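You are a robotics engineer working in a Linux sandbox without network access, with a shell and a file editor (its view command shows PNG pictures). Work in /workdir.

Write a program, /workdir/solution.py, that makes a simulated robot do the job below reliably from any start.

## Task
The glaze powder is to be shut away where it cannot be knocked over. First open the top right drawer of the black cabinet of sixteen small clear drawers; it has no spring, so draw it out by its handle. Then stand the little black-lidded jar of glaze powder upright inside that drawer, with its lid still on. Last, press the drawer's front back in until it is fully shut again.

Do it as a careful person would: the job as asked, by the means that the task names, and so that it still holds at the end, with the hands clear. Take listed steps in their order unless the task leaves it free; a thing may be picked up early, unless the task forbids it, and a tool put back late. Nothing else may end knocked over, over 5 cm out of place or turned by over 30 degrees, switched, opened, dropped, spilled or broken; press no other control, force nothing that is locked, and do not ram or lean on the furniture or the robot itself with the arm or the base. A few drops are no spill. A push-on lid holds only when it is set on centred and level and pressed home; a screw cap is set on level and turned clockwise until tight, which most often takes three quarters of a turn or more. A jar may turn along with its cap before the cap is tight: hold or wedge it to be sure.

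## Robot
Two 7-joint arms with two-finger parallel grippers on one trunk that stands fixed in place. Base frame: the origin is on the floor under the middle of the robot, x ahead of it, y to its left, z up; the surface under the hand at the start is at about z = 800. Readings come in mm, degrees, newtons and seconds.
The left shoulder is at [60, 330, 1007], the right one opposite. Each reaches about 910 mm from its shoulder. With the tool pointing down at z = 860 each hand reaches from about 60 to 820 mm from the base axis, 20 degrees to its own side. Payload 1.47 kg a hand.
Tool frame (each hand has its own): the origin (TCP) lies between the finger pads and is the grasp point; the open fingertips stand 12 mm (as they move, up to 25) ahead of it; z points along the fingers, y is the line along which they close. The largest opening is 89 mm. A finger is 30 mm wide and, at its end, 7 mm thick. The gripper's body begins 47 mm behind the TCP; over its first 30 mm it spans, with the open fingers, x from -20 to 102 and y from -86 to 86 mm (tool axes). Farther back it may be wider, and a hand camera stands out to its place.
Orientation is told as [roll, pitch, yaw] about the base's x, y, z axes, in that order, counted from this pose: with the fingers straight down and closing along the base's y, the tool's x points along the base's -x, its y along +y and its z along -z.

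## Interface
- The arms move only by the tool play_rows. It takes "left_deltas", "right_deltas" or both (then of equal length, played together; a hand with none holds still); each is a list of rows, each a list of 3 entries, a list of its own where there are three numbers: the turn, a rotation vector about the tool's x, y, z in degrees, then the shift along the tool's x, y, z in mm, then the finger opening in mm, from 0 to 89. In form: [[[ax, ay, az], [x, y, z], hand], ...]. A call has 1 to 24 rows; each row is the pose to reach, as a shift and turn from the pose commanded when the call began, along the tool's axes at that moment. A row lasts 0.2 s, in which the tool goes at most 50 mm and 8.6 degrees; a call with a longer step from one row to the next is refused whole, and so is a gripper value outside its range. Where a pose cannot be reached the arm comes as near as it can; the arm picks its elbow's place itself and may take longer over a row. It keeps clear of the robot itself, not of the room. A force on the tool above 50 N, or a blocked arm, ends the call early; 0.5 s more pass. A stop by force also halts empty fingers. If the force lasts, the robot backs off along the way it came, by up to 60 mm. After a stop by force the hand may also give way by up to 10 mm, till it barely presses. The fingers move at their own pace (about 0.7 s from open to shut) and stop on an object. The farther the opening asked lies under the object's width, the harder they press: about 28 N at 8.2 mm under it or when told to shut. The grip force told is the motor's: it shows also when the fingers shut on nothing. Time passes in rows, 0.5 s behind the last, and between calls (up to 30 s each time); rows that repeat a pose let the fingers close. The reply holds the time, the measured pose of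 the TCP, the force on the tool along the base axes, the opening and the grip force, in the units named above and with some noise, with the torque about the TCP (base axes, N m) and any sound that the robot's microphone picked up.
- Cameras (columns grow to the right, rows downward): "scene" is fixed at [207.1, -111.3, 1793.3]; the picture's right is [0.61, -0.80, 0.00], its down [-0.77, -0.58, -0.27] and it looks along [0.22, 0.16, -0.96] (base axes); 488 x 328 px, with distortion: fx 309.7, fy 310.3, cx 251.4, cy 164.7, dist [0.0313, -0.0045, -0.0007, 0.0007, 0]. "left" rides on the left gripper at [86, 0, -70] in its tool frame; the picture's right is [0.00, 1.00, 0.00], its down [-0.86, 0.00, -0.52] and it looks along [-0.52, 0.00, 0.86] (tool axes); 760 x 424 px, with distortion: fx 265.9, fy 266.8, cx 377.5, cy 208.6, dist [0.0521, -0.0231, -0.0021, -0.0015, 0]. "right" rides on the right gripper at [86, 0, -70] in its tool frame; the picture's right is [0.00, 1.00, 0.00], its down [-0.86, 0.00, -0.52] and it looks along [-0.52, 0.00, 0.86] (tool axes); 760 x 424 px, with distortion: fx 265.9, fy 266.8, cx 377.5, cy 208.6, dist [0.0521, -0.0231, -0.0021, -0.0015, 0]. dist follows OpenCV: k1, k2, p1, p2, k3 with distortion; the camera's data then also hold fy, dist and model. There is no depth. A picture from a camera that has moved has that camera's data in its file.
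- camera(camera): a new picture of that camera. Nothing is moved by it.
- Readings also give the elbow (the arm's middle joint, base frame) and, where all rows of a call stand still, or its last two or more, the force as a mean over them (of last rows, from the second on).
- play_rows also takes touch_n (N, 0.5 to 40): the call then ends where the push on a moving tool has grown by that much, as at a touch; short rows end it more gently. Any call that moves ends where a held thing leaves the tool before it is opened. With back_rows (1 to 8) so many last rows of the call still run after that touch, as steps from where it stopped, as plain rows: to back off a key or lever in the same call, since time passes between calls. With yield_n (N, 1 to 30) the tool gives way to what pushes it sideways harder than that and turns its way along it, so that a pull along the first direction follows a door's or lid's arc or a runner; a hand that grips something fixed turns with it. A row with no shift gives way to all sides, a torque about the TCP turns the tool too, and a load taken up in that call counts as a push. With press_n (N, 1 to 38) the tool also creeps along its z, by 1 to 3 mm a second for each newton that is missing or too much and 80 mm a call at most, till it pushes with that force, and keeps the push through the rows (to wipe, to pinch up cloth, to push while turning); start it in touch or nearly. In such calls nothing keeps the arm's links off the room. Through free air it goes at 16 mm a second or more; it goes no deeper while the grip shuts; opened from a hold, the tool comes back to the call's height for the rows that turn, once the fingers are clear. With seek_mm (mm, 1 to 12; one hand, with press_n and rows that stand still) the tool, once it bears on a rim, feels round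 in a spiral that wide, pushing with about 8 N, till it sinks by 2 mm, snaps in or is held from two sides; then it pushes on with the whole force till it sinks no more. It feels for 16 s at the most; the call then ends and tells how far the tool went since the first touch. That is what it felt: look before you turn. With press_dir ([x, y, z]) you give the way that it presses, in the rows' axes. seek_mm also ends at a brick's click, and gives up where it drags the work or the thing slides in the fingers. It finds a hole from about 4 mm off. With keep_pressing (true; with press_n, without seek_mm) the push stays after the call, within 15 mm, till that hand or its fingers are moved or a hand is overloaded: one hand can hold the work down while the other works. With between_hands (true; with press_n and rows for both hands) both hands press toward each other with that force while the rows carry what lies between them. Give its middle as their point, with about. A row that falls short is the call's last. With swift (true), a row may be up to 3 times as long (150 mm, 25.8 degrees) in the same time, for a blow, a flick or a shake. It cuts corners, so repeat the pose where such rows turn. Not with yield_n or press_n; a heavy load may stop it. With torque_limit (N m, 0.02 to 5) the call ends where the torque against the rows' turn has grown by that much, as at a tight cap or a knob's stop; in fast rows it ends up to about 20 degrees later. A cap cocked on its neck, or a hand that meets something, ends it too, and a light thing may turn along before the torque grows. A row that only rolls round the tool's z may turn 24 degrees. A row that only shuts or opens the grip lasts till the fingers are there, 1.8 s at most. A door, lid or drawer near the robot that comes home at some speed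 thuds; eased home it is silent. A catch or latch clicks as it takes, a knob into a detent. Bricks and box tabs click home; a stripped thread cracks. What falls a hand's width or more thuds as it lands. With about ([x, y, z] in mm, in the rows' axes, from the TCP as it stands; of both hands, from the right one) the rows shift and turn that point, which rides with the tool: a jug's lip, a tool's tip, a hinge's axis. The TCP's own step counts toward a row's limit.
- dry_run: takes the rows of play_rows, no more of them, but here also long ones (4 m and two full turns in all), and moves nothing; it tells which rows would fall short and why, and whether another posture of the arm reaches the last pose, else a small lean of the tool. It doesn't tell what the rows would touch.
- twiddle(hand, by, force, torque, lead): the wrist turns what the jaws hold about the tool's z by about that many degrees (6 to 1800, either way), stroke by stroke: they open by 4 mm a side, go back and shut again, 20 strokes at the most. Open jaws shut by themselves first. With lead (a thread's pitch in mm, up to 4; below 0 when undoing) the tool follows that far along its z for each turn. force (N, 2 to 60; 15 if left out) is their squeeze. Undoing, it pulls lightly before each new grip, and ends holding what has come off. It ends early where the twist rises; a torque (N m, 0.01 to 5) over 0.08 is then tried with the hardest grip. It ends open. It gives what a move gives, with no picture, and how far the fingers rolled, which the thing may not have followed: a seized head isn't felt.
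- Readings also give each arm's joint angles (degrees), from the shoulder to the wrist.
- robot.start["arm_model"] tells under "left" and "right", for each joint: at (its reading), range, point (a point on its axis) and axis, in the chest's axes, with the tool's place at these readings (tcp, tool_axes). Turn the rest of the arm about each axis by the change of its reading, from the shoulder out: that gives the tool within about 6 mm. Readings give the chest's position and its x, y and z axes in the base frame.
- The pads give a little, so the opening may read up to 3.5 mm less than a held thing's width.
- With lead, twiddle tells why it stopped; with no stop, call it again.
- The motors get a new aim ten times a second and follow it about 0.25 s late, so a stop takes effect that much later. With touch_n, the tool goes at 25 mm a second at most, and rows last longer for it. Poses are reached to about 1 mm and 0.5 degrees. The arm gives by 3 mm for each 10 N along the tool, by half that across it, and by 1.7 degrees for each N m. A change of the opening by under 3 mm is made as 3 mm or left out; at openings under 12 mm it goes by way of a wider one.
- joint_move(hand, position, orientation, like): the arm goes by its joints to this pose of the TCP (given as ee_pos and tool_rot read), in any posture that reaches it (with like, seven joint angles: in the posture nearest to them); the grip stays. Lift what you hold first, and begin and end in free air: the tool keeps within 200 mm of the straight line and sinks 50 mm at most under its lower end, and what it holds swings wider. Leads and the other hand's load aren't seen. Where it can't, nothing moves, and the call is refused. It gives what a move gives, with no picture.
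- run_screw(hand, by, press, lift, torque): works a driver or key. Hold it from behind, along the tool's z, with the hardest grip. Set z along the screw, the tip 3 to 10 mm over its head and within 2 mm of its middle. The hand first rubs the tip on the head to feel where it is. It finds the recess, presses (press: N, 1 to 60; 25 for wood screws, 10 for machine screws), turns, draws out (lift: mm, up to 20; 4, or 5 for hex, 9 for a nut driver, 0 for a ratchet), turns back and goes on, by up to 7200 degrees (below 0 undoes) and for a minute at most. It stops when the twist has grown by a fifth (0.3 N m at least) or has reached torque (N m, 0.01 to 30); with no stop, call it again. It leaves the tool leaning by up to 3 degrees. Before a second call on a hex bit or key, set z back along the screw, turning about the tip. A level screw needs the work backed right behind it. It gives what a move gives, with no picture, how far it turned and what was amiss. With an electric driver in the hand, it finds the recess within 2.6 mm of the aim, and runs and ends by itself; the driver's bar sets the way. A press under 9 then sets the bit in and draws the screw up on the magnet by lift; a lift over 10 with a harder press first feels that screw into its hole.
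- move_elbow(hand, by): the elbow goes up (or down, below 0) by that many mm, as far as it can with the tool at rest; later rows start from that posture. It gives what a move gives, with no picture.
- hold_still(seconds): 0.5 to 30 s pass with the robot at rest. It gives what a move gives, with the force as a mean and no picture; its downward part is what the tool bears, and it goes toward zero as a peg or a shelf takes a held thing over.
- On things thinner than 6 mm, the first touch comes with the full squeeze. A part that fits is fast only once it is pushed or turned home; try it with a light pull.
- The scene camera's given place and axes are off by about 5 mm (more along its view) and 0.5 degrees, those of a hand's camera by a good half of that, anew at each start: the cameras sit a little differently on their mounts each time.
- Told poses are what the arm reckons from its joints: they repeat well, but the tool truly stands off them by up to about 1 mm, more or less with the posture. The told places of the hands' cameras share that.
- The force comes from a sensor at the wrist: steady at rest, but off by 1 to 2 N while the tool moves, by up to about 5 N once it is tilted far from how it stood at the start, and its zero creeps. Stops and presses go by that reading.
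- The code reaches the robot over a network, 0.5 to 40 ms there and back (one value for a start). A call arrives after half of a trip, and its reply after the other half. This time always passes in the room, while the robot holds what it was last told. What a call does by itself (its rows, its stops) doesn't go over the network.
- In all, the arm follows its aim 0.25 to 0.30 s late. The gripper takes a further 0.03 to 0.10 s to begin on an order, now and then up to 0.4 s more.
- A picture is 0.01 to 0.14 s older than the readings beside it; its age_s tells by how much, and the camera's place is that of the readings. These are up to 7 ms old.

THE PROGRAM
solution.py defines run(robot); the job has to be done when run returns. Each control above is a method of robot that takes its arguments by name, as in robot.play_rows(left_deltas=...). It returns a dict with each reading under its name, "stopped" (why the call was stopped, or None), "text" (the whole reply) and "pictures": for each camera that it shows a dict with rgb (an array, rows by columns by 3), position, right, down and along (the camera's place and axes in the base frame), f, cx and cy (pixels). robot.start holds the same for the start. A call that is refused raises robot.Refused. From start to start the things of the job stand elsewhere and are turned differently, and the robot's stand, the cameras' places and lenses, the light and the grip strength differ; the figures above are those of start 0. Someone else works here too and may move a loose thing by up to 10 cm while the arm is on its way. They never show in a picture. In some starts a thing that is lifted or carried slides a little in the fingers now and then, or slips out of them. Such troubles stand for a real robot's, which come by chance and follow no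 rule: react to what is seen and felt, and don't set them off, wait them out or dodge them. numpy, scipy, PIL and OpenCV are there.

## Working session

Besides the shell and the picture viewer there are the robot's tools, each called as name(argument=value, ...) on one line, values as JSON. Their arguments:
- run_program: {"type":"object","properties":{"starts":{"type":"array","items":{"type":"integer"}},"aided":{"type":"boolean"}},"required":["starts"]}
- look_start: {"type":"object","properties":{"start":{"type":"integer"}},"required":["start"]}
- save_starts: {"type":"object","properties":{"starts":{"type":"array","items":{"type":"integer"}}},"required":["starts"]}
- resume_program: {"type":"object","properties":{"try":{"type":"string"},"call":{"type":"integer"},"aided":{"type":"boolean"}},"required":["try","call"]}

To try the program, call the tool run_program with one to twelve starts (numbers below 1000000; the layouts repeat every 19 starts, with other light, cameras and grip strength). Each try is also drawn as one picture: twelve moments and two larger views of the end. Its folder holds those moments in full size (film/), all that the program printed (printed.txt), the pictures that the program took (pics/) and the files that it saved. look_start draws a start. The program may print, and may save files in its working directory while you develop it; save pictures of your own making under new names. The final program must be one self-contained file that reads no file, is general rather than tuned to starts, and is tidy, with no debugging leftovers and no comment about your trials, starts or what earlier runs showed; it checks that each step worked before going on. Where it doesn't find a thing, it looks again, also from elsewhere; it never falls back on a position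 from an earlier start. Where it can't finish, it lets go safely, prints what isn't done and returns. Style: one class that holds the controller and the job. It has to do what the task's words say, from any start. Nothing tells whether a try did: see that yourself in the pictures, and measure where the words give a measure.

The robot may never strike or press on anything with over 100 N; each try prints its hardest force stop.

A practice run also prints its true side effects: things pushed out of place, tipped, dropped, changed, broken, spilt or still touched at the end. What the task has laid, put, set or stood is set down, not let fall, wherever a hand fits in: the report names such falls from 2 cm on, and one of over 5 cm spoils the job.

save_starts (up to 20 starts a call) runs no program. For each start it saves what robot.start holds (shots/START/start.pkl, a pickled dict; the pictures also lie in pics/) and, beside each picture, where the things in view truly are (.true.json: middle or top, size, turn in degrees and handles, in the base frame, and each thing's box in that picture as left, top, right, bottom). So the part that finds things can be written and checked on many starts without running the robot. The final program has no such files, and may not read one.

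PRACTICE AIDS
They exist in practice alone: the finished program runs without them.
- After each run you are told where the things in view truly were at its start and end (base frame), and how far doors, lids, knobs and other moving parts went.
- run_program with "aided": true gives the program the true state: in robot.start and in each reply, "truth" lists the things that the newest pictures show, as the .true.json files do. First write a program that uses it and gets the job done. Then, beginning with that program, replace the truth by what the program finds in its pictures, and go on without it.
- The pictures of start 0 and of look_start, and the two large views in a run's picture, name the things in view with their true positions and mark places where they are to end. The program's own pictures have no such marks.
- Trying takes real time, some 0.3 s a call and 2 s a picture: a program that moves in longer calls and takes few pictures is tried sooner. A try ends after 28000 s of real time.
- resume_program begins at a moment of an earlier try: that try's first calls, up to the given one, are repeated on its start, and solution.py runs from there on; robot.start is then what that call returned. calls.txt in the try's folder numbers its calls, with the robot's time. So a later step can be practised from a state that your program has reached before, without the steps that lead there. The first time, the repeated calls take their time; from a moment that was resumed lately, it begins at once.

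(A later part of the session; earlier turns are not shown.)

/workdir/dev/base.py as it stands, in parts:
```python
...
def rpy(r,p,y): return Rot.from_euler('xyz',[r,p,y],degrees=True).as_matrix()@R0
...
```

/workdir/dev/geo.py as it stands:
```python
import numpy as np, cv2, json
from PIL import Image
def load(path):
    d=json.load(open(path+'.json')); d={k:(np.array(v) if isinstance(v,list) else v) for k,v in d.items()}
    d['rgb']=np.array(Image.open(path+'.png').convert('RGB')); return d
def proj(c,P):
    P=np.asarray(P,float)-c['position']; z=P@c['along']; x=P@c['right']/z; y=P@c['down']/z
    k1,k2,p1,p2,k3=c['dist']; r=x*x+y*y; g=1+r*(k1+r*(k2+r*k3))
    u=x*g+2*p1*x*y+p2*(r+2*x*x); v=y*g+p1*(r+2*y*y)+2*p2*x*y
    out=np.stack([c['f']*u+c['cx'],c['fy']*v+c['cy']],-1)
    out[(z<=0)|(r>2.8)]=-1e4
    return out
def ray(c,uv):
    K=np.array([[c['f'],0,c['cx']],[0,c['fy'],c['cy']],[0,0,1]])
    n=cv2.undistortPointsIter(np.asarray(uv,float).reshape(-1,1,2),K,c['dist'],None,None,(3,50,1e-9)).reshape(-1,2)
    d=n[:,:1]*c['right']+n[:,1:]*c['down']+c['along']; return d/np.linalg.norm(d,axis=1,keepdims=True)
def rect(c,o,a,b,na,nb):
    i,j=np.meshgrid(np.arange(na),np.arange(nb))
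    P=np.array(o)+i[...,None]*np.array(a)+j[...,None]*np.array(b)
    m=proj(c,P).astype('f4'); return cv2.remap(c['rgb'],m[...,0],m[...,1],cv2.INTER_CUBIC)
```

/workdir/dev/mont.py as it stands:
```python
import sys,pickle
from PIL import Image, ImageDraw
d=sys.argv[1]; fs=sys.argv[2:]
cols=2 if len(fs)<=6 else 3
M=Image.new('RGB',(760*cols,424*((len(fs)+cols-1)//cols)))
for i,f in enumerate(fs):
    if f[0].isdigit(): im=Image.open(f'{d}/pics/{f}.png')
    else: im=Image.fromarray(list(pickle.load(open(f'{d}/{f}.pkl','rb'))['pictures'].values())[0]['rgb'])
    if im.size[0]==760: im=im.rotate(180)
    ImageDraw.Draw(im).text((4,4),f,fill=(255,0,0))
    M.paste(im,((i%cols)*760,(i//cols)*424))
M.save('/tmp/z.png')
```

```bash
cd /workdir; cat > /tmp/a.py <<'EOF'
import sys,pickle,glob; sys.path.insert(0,'dev')
from geo import *
acc=[]
for d,X in [(f'runs/004_start{s}/p0.pkl',X) for s,X in((1,585.5),(2,585.5),(5,535.5),(10,585.5),(11,585.5),(12,635.5))]+[('runs/003_start18/a_r.pkl',685.5)]:
    c=list(pickle.load(open(d,'rb'))['pictures'].values())[0]
    r=rect(c,[X,240,1120],[0,-.25,0],[0,0,-.25],4*290,4*330).mean(2)
    def edges(p,c0,sg):
        g=np.abs(np.gradient(cv2.GaussianBlur(p[:,None],(1,0),0,sigmaY=2)[:,0])); 
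        from scipy.signal import find_peaks
        return (c0-find_peaks(g,height=g.max()*.25,distance=12)[0]/4).round(1)
    print(d[5:16],'y',edges(r[4*(1120-1010):4*(1120-1000)].mean(0),240,0)); print('   z',edges(r[:,4*(240-45):4*(240-0)].mean(1),1120,0))
EOF
python3 /tmp/a.py; python3 dev/mont.py runs/004_start11 p0 p1 p2 p3 p4 p5 p6 p7 p8; python3 -c "
from PIL import Image
Image.open('/tmp/z.png').resize((1520,848)).save('/tmp/z.png')"
```

```text
004_start1/ y [170.2 162.2  75.8  68.8 -16.  -26.2]
   z [1104.5 1099.5 1092.  1065.2 1062.  1059.  1029.  1018.5  982.2  958.5
  948.   894.2  887.2  878.8  851.5  816.8  808.2]
004_start2/ y [172.8 164.5  76.   69.  -18.5 -29. ]
   z [1105.5 1101.2 1098.2 1093.2 1090.2 1065.2 1062.  1058.8 1032.8 1028.8
 1025.  1017.5  979.8  960.2  955.2  944.8  918.5  889.2  882.2  878.8
  873.   845.5  819.8  809.5  800. ]
004_start5/ y [170.5 162.5  74.8  67.8 -18.5 -28.8]
   z [1103.8 1098.2 1090.5 1087.2 1062.8 1059.  1026.  1015.2  977.8  959.
  953.8  943.2  917.2  881.8  872.   844.2  809.2  799.2]
004_start10 y [171.5 163.2  74.   67.  -21.  -31.8]
   z [1106.2 1102.  1094.5 1091.2 1066.5 1063.  1060.  1033.2 1029.2 1018.
  982.5  979.5  960.5  955.5  944.8  882.   872.   844.2  808.2  798.8]
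004_start11 y [166.8 159.   72.2  65.8 -19.8 -29.2]
   z [1102.8 1098.5 1091.2 1088.  1063.8 1060.5 1032.  1027.5 1017.2  980.2
  956.2  946.5  884.   876.   847.5  812.5  803.2]
004_start12 y [172.5 164.5  74.5  67.5 -20.5 -31. ]
   z [1108.  1104.5 1097.  1093.8 1065.2 1062.2 1031.5 1020.2  982.   957.5
  947.   883.8  874.5  846.8  820.8  810. ]
003_start18 y [170.  162.2  74.5  68.  -18.  -27.8]
   z [1098.5 1091.  1087.8 1061.2 1058.  1027.  1019.5 1016.   955.5  945.2
  883.5  875. ]
```

View /tmp/z.png

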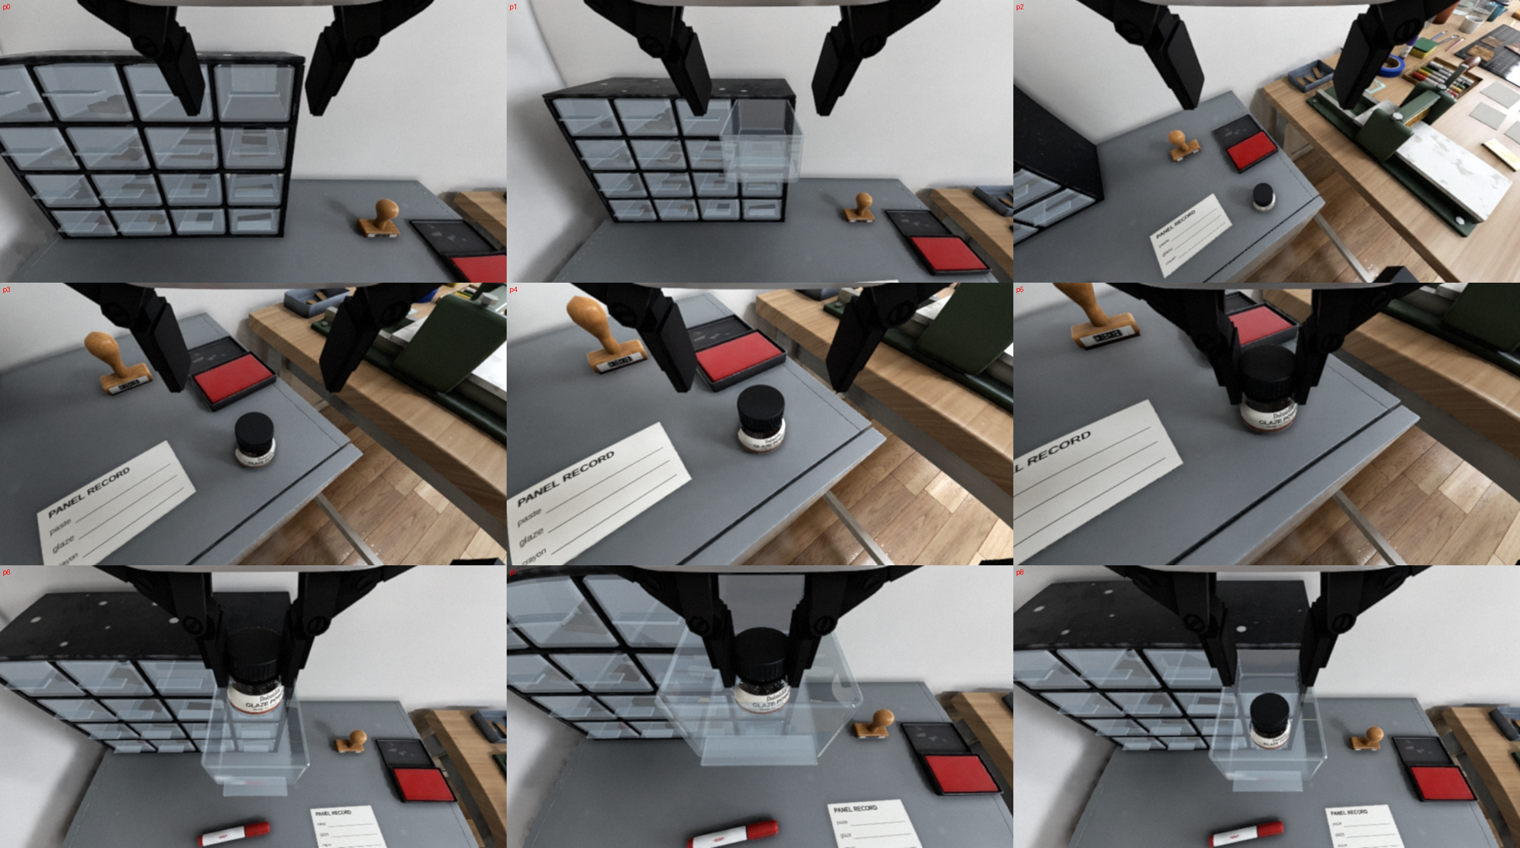

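```bash
cd /workdir; cat > /tmp/a.py <<'EOF'
import sys,pickle,glob; sys.path.insert(0,'dev')
from geo import *; from base import rpy
out=[];k=0
for s,h in ((0,'left'),(5,'right'),(7,'right'),(13,'left')):
    d=pickle.load(open(f'shots/{s}/start.pkl','rb')); c=d['pictures'][h]
    p=np.array(d[h+'_ee_pos']); R=rpy(*d[h+'_tool_rot'])
    print(s,h,(R.T@(c['position']-p)).round(1),(R.T@c['along']).round(3),c['f'])
    im=cv2.resize(c['rgb'][235:375,200:320],None,fx=3,fy=3,interpolation=cv2.INTER_CUBIC)
    im=np.clip(255*(im/200.)**.5,0,255).astype('u1')
    for y in (-44.4,-51.4):
        a=np.radians(np.linspace(0,90,5))
        pts=[[15,y,-30]]+[[10+5*np.cos(t),y,7+5*np.sin(t)] for t in a]+[[-10-5*np.sin(t),y,7+5*np.cos(t)] for t in a]+[[-15,y,-38]]
        uv=(proj(c,p+np.array(pts)@R.T)-[200,235]+.5)*3-.5
        cv2.polylines(im,[uv.round().astype('i4')],False,(255,0,0))
    out.append(im)
Image.fromarray(np.hstack(out)).save('/tmp/z.png')
EOF
python3 /tmp/a.py
```

```text
0 left [ 85.6  -0.3 -69.9] [-0.516 -0.001  0.856] 265.9
5 right [ 86.4  -0.9 -70.4] [-0.516 -0.     0.856] 265.9
7 right [ 87.7   0.1 -70.4] [-0.517  0.001  0.856] 265.9
13 left [ 85.3   0.5 -70.2] [-0.517  0.001  0.856] 265.9
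```

View /tmp/z.png

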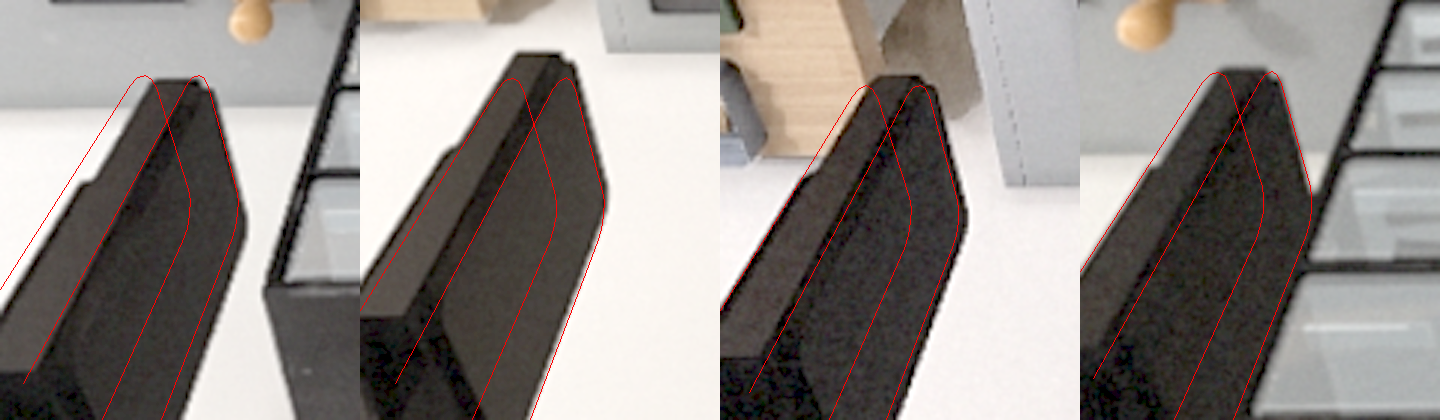

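```bash
cd /workdir; cat > dev/vis.py <<'EOF'
import numpy as np, cv2
from scipy import ndimage, optimize
from scipy.spatial.transform import Rotation
class V:
    TABLE_Z=800.0
    COLUMN,ROW=97.0,73.0
    WINDOW=(87.0,63.0)
    TOP_ROW_HEIGHT=259.5
    FP=[0,0,0,0]
    @staticmethod
    def turn(roll=0.0,pitch=0.0,yaw=0.0):
        return Rotation.from_euler('xyz',[roll,pitch,yaw],degrees=True).as_matrix()
    def tool(self,pitch=0.0,yaw=0.0,roll=0.0):
        return self.turn(roll,pitch,yaw)@np.diag([-1.0,1.0,-1.0])
    def make_view(self,pic,p,R,width,shift=np.zeros(3)):
        view=dict(pic); view['grey']=pic['rgb'].max(axis=2).astype(np.float32)
        view['position']=np.asarray(pic['position'])+R@shift
        view['tcp']=p; view['axes']=R; view['width']=width
        return view
    @staticmethod
    def project(view,points):
        rel=np.asarray(points,float)-view['position']
        depth=np.maximum(rel@view['along'],1e-6)
        x,y=rel@view['right']/depth,rel@view['down']/depth
        k1,k2,p1,p2,k3=view['dist']
        r=x*x+y*y
        gain=np.where(r<2.7,1+r*(k1+r*(k2+r*k3)),1e3)
        u=x*gain+2*p1*x*y+p2*(r+2*x*x)
        v=y*gain+p1*(r+2*y*y)+2*p2*x*y
        return np.stack([view['fy']*v+view['cy'],view['f']*u+view['cx']])
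    def sample(self,view,points,image=None):
        image=view['grey'] if image is None else image
        return ndimage.map_coordinates(image,self.project(view,points),order=1,cval=np.nan)
    def fit_outline(self,view,outline,guess,steps,blurs=(3.0,1.0)):
        best=np.array(guess,float)
        for blur in blurs:
            image=cv2.GaussianBlur(view['grey'],(0,0),blur)
            def cost(params):
                points,normals=outline(params)
                reach=np.linalg.norm(points-view['position'],axis=1,keepdims=True)*blur/view['f']
                rise=self.sample(view,points+reach*normals,image)-self.sample(view,points-reach*normals,image)
                return -np.nansum(rise)/len(points)
            simplex=np.vstack([best,best+np.diag(steps)*blur])
            res=optimize.minimize(cost,best,method='Nelder-Mead',options=dict(initial_simplex=simplex,xatol=0.03,fatol=0.005))
            best=res.x
        return best,-res.fun
    @staticmethod
    def tip_reach(width):
        return np.sqrt(55.0**2-(width/2-9.0)**2)-30.0
    def finger_shift(self,view):
        half,tip=view['width']/2,self.tip_reach(view['width'])
        a,b,c,d=self.FP
        pts,nrm=[],[]
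        for side in (-1,1):
            for t in np.linspace(0,1,8):
                pts+=[[15,side*(half+6.5+a),tip-6-9*t],[14.5+b,side*(half+2+3*t),tip-1+b],[9-18*t,side*(half+c),tip],[-15,side*(half+d),tip-7-30*t]]
                nrm+=[[0,side,0],[.7,0,.7],[0,-side,0],[0,-side,0]]
        R=view['axes']; pts=view['tcp']+np.array(pts)@R.T; nrm=np.array(nrm)@R.T
        return self.fit_outline(view,lambda s:(pts-R@s,nrm),np.zeros(3),[.7]*3,blurs=(6,3,1.2))
    def search_cabinet(self,views):
        n=20; step=self.COLUMN/n
        across=np.arange(-150,150)*step
        heights=self.TABLE_Z+self.TOP_ROW_HEIGHT+self.ROW*(0.5-np.arange(9)/2)
        depths=np.arange(300.,900.,5.)
        grid=np.stack(np.broadcast_arrays(depths[:,None,None],across,heights[:,None]),-1)
        best=(0,None)
        for yaw in np.arange(-40,41,2.0):
            axes=self.turn(yaw=yaw); total=0
            for view in views:
                light=np.log(self.sample(view,grid@axes.T)+10)
                mean=ndimage.uniform_filter1d(np.nan_to_num(light,nan=3.5),11,axis=2)
                mid=light[:,1::2]
                bars=(mean[:,:-1:2]+mean[:,2::2]+np.roll(mid,n//2,2)+np.roll(mid,-n//2,2))/4
                worst=np.maximum(np.maximum(mean[:,:-1:2],mean[:,2::2]),np.maximum(np.roll(mid,n//2,2),np.roll(mid,-n//2,2)))
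                cells=np.nan_to_num(np.clip(mean[:,1::2]-(bars+worst)/2,0,0.8)).mean(1)
                total=total+sum(np.roll(cells,-k*n,1) for k in range(4))/4/len(views)
            i,j=np.unravel_index(np.argmax(total),total.shape)
            if total[i,j]>best[0]:
                best=(total[i,j],np.append(axes@[depths[i],across[j],self.TABLE_Z+self.TOP_ROW_HEIGHT],yaw))
        return best[1],best[0]
    def fit_cabinet(self,view,guess):
        w,h=self.WINDOW; pts,nrm=[],[]
        for col in range(4):
            for row in range(4):
                y,z=col*self.COLUMN,-row*self.ROW
                for s in (-1,1):
                    for t in np.linspace(-.35,.35,5):
                        pts+=[[0,y+s*w/2,z+t*h],[0,y+t*w,z+s*h/2]]; nrm+=[[0,-s,0],[0,0,-s]]
        pts,nrm=np.array(pts),np.array(nrm,float)
        def outline(q):
            A=self.turn(yaw=q[3]); return q[:3]+pts@A.T,nrm@A.T
        return self.fit_outline(view,outline,guess,[1,1,1,.3])
EOF
cat > /tmp/a.py <<'EOF'
import sys,pickle,glob,json,time; sys.path.insert(0,'dev')
from vis import *
np.set_printoptions(precision=1,suppress=True,linewidth=200)
v=V()
def mk(d,h,shift=np.zeros(3)):
    r=d[h+'_tool_rot']; return v.make_view(d['pictures'][h],np.array(d[h+'_ee_pos']),v.tool(r[1],r[2],r[0]),d[h+'_width'],shift)
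S=[]
for s in range(19):
    d=pickle.load(open(f'shots/{s}/start.pkl','rb'))
    T={t['name']:t for t in json.load(open(f'shots/{s}/pics/000_left.true.json'))['things']}
    tr=np.array(T['top right parts cabinet drawer']['handles'][0]+[0])+[9.5,0,-3.5,0]
    t=time.time(); g,sc=v.search_cabinet([mk(d,'left'),mk(d,'right')]); t=time.time()-t
    o=f'{s} {t:.1f}s {sc:.2f} {g-tr}'
    for h in ('left','right'):
        sh,q=v.finger_shift(mk(d,h)); S.append(sh)
        a,qa=v.fit_cabinet(mk(d,h),g); b,_=v.fit_cabinet(mk(d,h,sh),g)
        o+=f' | {sh} {q:.0f} {a-tr} {qa:.0f} {b-tr}'
    print(o)
print(np.mean(S,0),np.std(S,0))
EOF
python3 /tmp/a.py
```

```text
0 2.8s 0.71 [4.5 0.2 0.  0. ] | [-0.3 -2.1  2.5] 57 [ 7.4 -1.5 -3.5  0.6] 43 [ 7.7 -3.5 -6.1  0.6] | [ 0.5 -1.3  6.9] 74 [ 5.7 -2.1  3.1  0.3] 44 [ 5.2 -3.5 -3.7  0.3]
1 2.5s 0.68 [-0.5  0.2  0.   0. ] | [ 0.2 -0.8  4.4] 55 [ 6.3 -0.4 -0.4  0.5] 31 [ 6.  -1.1 -4.9  0.5] | [ 2.9 -2.4 -2.2] 61 [ 5.   1.1 -4.4  0.5] 42 [ 2.1 -1.3 -2.2  0.5]
2 2.5s 0.70 [ 4.5 -4.6  0.   0. ] | [ 1.3  1.4 -0.6] 63 [ 7.8 -2.7 -4.6  0. ] 40 [ 6.6 -1.3 -4.   0. ] | [-1.4 -1.   2.8] 74 [ 4.2 -2.2  0.4  0.1] 49 [ 5.6 -3.1 -2.4  0.1]
3 2.6s 0.60 [-5.5  0.2  0.   0. ] | [-1.6 -0.3 -5.8] 37 [  2.6  -2.6 -11.1  -0.3] 35 [ 4.1 -2.9 -5.3 -0.3] | [-5.6 -3.1  4.6] 59 [-5.6  1.2  3.7  0.1] 32 [-0.  -1.9 -0.9  0.1]
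4 2.5s 0.68 [ 4.5 -4.6  0.   0. ] | [1.5 2.1 2.8] 61 [ 6.4 -3.8 -1.5 -0.1] 36 [ 4.9 -1.7 -4.2 -0.1] | [-1.2  2.5  3.6] 59 [ 0.9 -7.   1.1  0.2] 38 [ 2.2 -4.5 -2.6  0.2]
5 2.8s 0.72 [-0.5  0.2  0.   0. ] | [-2.6 -2.4  3.1] 46 [ 1.9  1.3 -1.7  0.4] 37 [ 4.5 -1.2 -4.9  0.4] | [-2.  -0.3 -1.5] 72 [-0.6 -2.8 -1.2 -0.1] 44 [ 1.5 -3.   0.3 -0.1]
6 2.4s 0.63 [-0.5 -4.6  0.   0. ] | [-2.7  1.1  2.2] 41 [ 2.4 -3.2 -3.1  0.5] 26 [ 5.1 -2.  -5.4  0.5] | [ 0.1  0.2 -2.9] 56 [ 2.  -3.1 -4.2 -0. ] 44 [ 1.9 -2.8 -1.3 -0. ]
7 2.6s 0.67 [4.5 0.2 0.  0. ] | [-3.2 -3.4  7.7] 59 [ 3.3  2.4  4.3 -0.1] 41 [ 6.5 -1.  -3.5 -0.1] | [-1.1 -1.6  0.8] 61 [ 0.3 -2.9  1.2 -0.2] 45 [ 1.4 -4.4  0.4 -0.2]
8 2.7s 0.66 [-5.5 -4.6  0.   0. ] | [-2.   1.1  3.9] 48 [ 1.6 -1.6 -1.2  0. ] 41 [ 3.7 -0.5 -5.1  0. ] | [-3.2  0.4  0.2] 60 [-5.4 -3.6 -0.3 -0.3] 40 [-2.1 -3.1 -0.5 -0.3]
9 2.7s 0.68 [ 4.5 -9.5  0.   0. ] | [0.6 3.3 2.5] 47 [ 5.6 -5.6 -1.1 -0.5] 43 [ 5.  -2.3 -3.6 -0.5] | [ 1.7  4.9 -2.5] 70 [ 5.7 -9.2 -3.8  0.1] 50 [ 4.  -4.3 -1.3  0.1]
10 2.5s 0.65 [4.5 0.2 0.  0. ] | [-0.1  0.   0.2] 50 [ 4.6 -0.1 -4.5 -0.2] 30 [ 4.9 -0.1 -4.9 -0.2] | [-3.2  1.1  4.5] 66 [ 1.5 -4.8  4.1 -0.3] 41 [ 5.4 -3.2 -1.3 -0.2]
11 2.6s 0.65 [-0.5 -4.6  0.   0. ] | [-0.4  1.8 -2.1] 43 [ 7.  -2.3 -7.6  0.4] 28 [ 7.4 -0.5 -5.4  0.4] | [ 2.6  1.  -1.3] 71 [ 2.8 -5.3 -3.5 -0.1] 46 [ 0.2 -4.3 -2.3 -0.1]
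12 2.6s 0.69 [4.5 0.2 0.  0. ] | [ 4.2  0.9 -1.6] 41 [10.5 -1.2 -3.8  0.8] 38 [ 6.2 -0.4 -2.2  0.8] | [-1.6  1.8  6. ] 52 [ 1.8 -4.1  3.5  0.5] 33 [ 3.4 -2.3 -2.5  0.5]
13 2.5s 0.72 [-0.5 -4.6  0.   0. ] | [ 0.3 -0.3  0.6] 34 [ 4.5 -2.  -4.3 -0.4] 35 [ 4.1 -2.2 -4.9 -0.4] | [ 1.  -0.8  5.9] 72 [-0.3 -2.4  3.   0.1] 45 [-1.4 -3.3 -2.9  0.1]
14 2.7s 0.66 [-0.5  0.2  0.   0. ] | [-3.2 -0.7  2.7] 54 [ 2.3  1.4 -1.2  0.3] 33 [ 5.4  0.7 -3.9  0.3] | [-0.6 -2.1 -1. ] 68 [ 0.2 -2.1 -3.8 -0. ] 48 [ 0.7 -4.1 -2.8 -0. ]
15 2.8s 0.58 [-0.5 -4.6  0.   0. ] | [-3.3 -0.2  4.4] 96 [ 0.4 -1.8 -1.8  0.1] 59 [ 3.7 -2.  -6.2  0.1] | [ 1.7  1.  -2. ] 59 [ 2.5 -5.8 -6.  -0. ] 30 [ 0.8 -4.8 -4.1 -0. ]
16 2.9s 0.74 [-0.5 -4.6  0.   0. ] | [ 1.2 -0.4 -2.4] 54 [ 8.8 -2.3 -7.6  0.3] 44 [ 7.6 -2.7 -5.2  0.3] | [-1.  -0.  -1.8] 65 [ 3.4 -0.4 -3.3  0.6] 44 [ 3.4 -1.  -0.8  0.5]
17 2.6s 0.67 [4.5 5.1 0.  0. ] | [-0.5 -1.4  3.6] 55 [ 6.1  1.4 -1.4  0.5] 37 [ 6.6  0.1 -5.   0.5] | [-5.1 -4.9  7.6] 64 [-0.5  1.8  6.4 -0. ] 46 [ 4.7 -3.  -1.2 -0. ]
18 2.4s 0.62 [-0.5 -4.6  0.   0. ] | [-2.6 -0.6 -3.5] 47 [ 4.2 -3.1 -7.3 -0.3] 38 [ 6.8 -3.7 -3.8 -0.2] | [-0.   0.3 -1.7] 53 [-0.3 -2.6  0.6  0. ] 33 [-0.3 -2.3  2.3  0. ]
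[-0.8 -0.1  1.3] [2.1 1.9 3.4]
```

```bash
cd /workdir; cat >> dev/vis.py <<'EOF'
    LID_RADIUS,JAR_HEIGHT=18.5,51.0
    def hand_mask(self,view):
        half,tip=view['width']/2,self.tip_reach(view['width'])
        mask=np.zeros(view['grey'].shape,np.uint8)
        for side in (-1,1):
            for (y0,y1,z0,z1) in ((-2,13,tip+2,tip-40),(-2,30,tip-35,tip-56),(5,48,tip-50,tip-70)):
                box=[[x,side*(half+y),z] for x in (-17,17) for y in (y0,y1) for z in (z0,z1)]
                px=self.project(view,view['tcp']+np.array(box)@view['axes'].T)[::-1].T
                cv2.fillConvexPoly(mask,cv2.convexHull(px.clip(-2000,2000).astype(np.int32)),1)
        return mask>0
    def jar_score(self,view,feet,light):
        to=view['position']-feet; to[...,2]=0
        u=to/np.linalg.norm(to,axis=-1,keepdims=True); v=np.cross([0,0,1.],u)
        def ring(radius,height,angles):
            a=np.radians(angles)[:,None,None]
            return self.sample(view,feet+[0,0,height]+radius*(np.cos(a)*u+np.sin(a)*v),light)
        lid=np.vstack([ring(13,51,np.arange(0,360,45)),ring(0,51,[0]),ring(18.5,45,[-40,0,40])])
        dark=np.sort(lid,axis=0)[-3:].mean(0)
        around=np.nan_to_num(np.clip(ring(24,51,np.arange(75,286,30))-dark,0,1.0)).mean(0)
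        label=ring(20.5,16,np.arange(-60,61,20))
        white=np.clip(label-dark,0,1.8).mean(0)/1.8
        above=np.nan_to_num(np.clip(label.mean(0)-ring(30,0,np.arange(-60,61,30)),0,.3)).mean(0)/.3
        return np.nan_to_num(around*white*(0.7+0.3*above))
    def search_jar(self,view,xs,ys,z):
        light=np.log(view['grey']+10); light[self.hand_mask(view)]=np.nan
        feet=np.stack(np.broadcast_arrays(xs[:,None],ys,z),-1).reshape(-1,3)
        return feet,self.jar_score(view,feet,light)
    def fit_jar(self,view,foot):
        to=view['position']-foot
        a=np.arctan2(to[1],to[0])+np.radians(np.linspace(80,280,25))
        n=np.stack([np.cos(a),np.sin(a),0*a],-1)
        q,c=self.fit_outline(view,lambda q:(np.append(q,foot[2]+51)+18.5*n,n),foot[:2],[1,1],blurs=(2,1))
        return np.append(q,foot[2]),c
EOF
cat > /tmp/a.py <<'EOF'
import sys,pickle,glob,json,time; sys.path.insert(0,'dev')
from vis import *
np.set_printoptions(precision=1,suppress=True,linewidth=200)
v=V()
def mk(d,h,shift=np.zeros(3)):
    r=d[h+'_tool_rot']; return v.make_view(d['pictures'][h],np.array(d[h+'_ee_pos']),v.tool(r[1],r[2],r[0]),d[h+'_width'],shift)
def mk2(path,w,shift=np.zeros(3),tag=None):
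    c=list(pickle.load(open(path,'rb'))['pictures'].values())[0]
    l=[x for x in open(path.rsplit('/',1)[0]+'/printed.txt') if x.startswith(tag+' ')][0]
    a=l.split('['); p=np.array(eval('['+a[1].split(']')[0]+']')); r=eval('['+a[2].split(']')[0]+']')
    return v.make_view(c,p,v.tool(r[1],r[2],r[0]),w,shift)
xs,ys=np.arange(200,900,4.),np.arange(-600,500,4.)
def top2(feet,sc):
    i=sc.argmax(); far=np.linalg.norm(feet-feet[i],axis=1)>40; j=np.where(far,sc,0).argmax()
    return feet[i],sc[i],feet[j],sc[j]
for s in (1,2,5,10,11,12):
    d=pickle.load(open(f'shots/{s}/start.pkl','rb'))
    T={t['name']:t for t in json.load(open(f'shots/{s}/pics/000_left.true.json'))['things']}
    tr=np.array(T['top right parts cabinet drawer']['handles'][0]+[0])+[9.5,0,-3.5,0]
    J=np.array(T['glaze powder jar']['centre'])-[0,0,24]
    sh,_=v.finger_shift(mk(d,'right')); f=f'runs/004_start{s}/'
    sh2,_=v.finger_shift(mk2(f+'p0.pkl',72,tag='view'))
    sh3,_=v.finger_shift(mk2(f+'p2.pkl',88.8,tag='over'))
    print(s,sh,sh2,sh3,*[v.fit_cabinet(mk2(f+'p0.pkl',72,x,'view'),tr+[3,2,-2,.5])[0]-tr for x in (sh*0,sh,sh2)])
    for p,tag in (('p2','over'),('p3','above'),('p4','above2')):
        vw=mk2(f+p+'.pkl',88.8,sh,tag); a,sa,b,sb=top2(*v.search_jar(vw,xs,ys,800.)); q,c=v.fit_jar(vw,a)
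        print('    ',a-J,round(sa,2),b,round(sb,2),q-J,round(c))
for s in range(19):
    d=pickle.load(open(f'shots/{s}/start.pkl','rb'))
    T={t['name']:t for t in json.load(open(f'shots/{s}/pics/000_left.true.json'))['things']}
    J=np.array(T['glaze powder jar']['centre'])-[0,0,24]
    o=f'{s}'; tot=0
    for h in('left','right'):
        feet,sc=v.search_jar(mk(d,h),xs,ys,800.); a,sa,b,sb=top2(feet,sc); o+=f' {(a-J)[:2]} {sa:.2f} {sb:.2f} |'
    print(o)
EOF
python3 /tmp/a.py
```

```text
1 [ 2.9 -2.4 -2.2] [ 3.1 -2.7 -2.2] [ 3.2 -2.  -1.8] [ 8.2  0.9 -2.7  0.6] [ 4.6 -1.5 -2.2  0.6] [ 4.4 -1.8 -2.3  0.6]
     [ 0. -1.  0.] 0.73 [ 280. -544.  800.] 0.27 [ 0.3 -1.6  0. ] 46
     [ 4. -1.  0.] 0.8 [ 532. -264.  800.] 0.27 [-0.7 -0.4  0. ] 43
     [ 0. -5.  0.] 0.64 [ 512. -256.  800.] 0.37 [-1.2 -0.4  0. ] 38
2 [-1.4 -1.   2.8] [-1.7 -1.   2.5] [-1.2 -0.4  2.2] [ 1.9  0.1 -0.9  0. ] [ 4.5 -0.9 -2.6  0. ] [ 4.6 -1.  -2.2  0. ]
     [ 3. -4.  0.] 0.64 [ 444. -548.  800.] 0.17 [ 0.4 -1.8  0. ] 45
     [3. 0. 0.] 0.78 [ 660. -308.  800.] 0.35 [ 0.2 -0.2  0. ] 47
     [3. 0. 0.] 0.61 [ 640. -296.  800.] 0.39 [-0.5  0.5  0. ] 43
5 [-2.  -0.3 -1.5] [-2.  -0.6 -1.7] [-2.  -0.4 -2.3] [ 3.3 -0.4 -3.1  0. ] [ 4.2 -0.7 -0.8  0. ] [ 4.1 -1.  -0.6  0. ]
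     [2. 0. 0.] 0.74 [ 204. -544.  800.] 0.17 [ 0.2 -0.1  0. ] 51
     [ 2. -4.  0.] 0.74 [ 568. -308.  800.] 0.27 [ 0.9 -0.4  0. ] 44
     [ 2. -4.  0.] 0.88 [ 552. -300.  800.] 0.35 [ 0.7 -0.4  0. ] 49
10 [-3.2  1.1  4.5] [-2.6  1.   4.7] [-2.2  1.4  4.5] [-0.9 -1.9  1.8 -0.4] [ 4.  -0.9 -0.5 -0.4] [ 3.6 -1.  -1.  -0.4]
     [ 2. -4.  0.] 0.73 [ 260. -544.  800.] 0.25 [ 1.6 -1.3  0. ] 39
     [ 2. -4.  0.] 0.82 [ 500. -308.  800.] 0.32 [ 0.6 -0.5  0. ] 40
     [-2.  0.  0.] 0.78 [ 480. -300.  800.] 0.38 [-0.2 -0.2  0. ] 36
11 [ 2.6  1.  -1.3] [ 2.7  1.1 -1.9] [ 3.1  0.5 -1.5] [ 7.4 -2.6 -3.5  0.4] [ 4.8 -1.6 -3.8  0.4] [ 4.  -1.5 -3.2  0.4]
     [ 0. -1.  0.] 0.6 [ 304. -544.  800.] 0.21 [-0.7  0.6  0. ] 43
     [ 4. -1.  0.] 0.72 [ 532. -336.  800.] 0.25 [-0.3  0.8  0. ] 40
     [ 4. -1.  0.] 0.69 [ 516. -328.  800.] 0.31 [-0.3  0.6  0. ] 47
12 [-1.6  1.8  6. ] [-0.9  1.8  6.1] [-0.9  1.9  5.9] [ 0.1 -1.9  2.9  0.3] [ 4.4 -0.1 -1.5  0.3] [ 3.9 -0.1 -1.9  0.3]
     [ 2. -3.  0.] 0.74 [ 356. -532.  800.] 0.3 [ 1.4 -0.7  0. ] 31
     [ 2. -3.  0.] 0.8 [ 568. -196.  800.] 0.39 [-0.1  0.5  0. ] 26
     [ 6. -3.  0.] 0.64 [784. 160. 800.] 0.21 [9.1 0.8 0. ] 9
0 [ 4. -4.] 0.43 0.27 | [4. 0.] 0.69 0.19 |
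1 [ 4. -5.] 0.46 0.27 | [ 4. -1.] 0.63 0.23 |
2 [ 3. -4.] 0.60 0.25 | [ 3. -4.] 0.80 0.19 |
3 [-9.  4.] 0.50 0.27 | [-5.  4.] 0.67 0.23 |
4 [ 2. -7.] 0.28 0.23 | [ 2. -7.] 0.67 0.24 |
5 [ 2. -4.] 0.43 0.13 | [-2.  0.] 0.71 0.19 |
6 [-2. -4.] 0.41 0.23 | [-2.  0.] 0.67 0.21 |
7 [-2. -1.] 0.41 0.24 | [2. 3.] 0.74 0.24 |
8 [-3. -4.] 0.46 0.24 | [-7.  0.] 0.52 0.20 |
9 [-2. -7.] 0.38 0.24 | [ 2. -7.] 0.76 0.24 |
10 [2. 4.] 0.33 0.20 | [ 2. -4.] 0.57 0.24 |
11 [ 0. -1.] 0.37 0.24 | [ 0. -1.] 0.40 0.18 |
12 [ 6. -3.] 0.42 0.24 | [ 2. -3.] 0.86 0.22 |
13 [-2.  0.] 0.27 0.24 | [2. 0.] 0.63 0.22 |
14 [ 0. -3.] 0.37 0.27 | [0. 1.] 0.69 0.21 |
15 [-3. -8.] 0.39 0.26 | [-3. -4.] 0.41 0.16 |
16 [ 1. -4.] 0.45 0.23 | [1. 0.] 0.72 0.20 |
17 [ 4. -3.] 0.34 0.23 | [0. 5.] 0.77 0.23 |
18 [-9.  0.] 0.40 0.26 | [-1.  0.] 0.76 0.24 |
```

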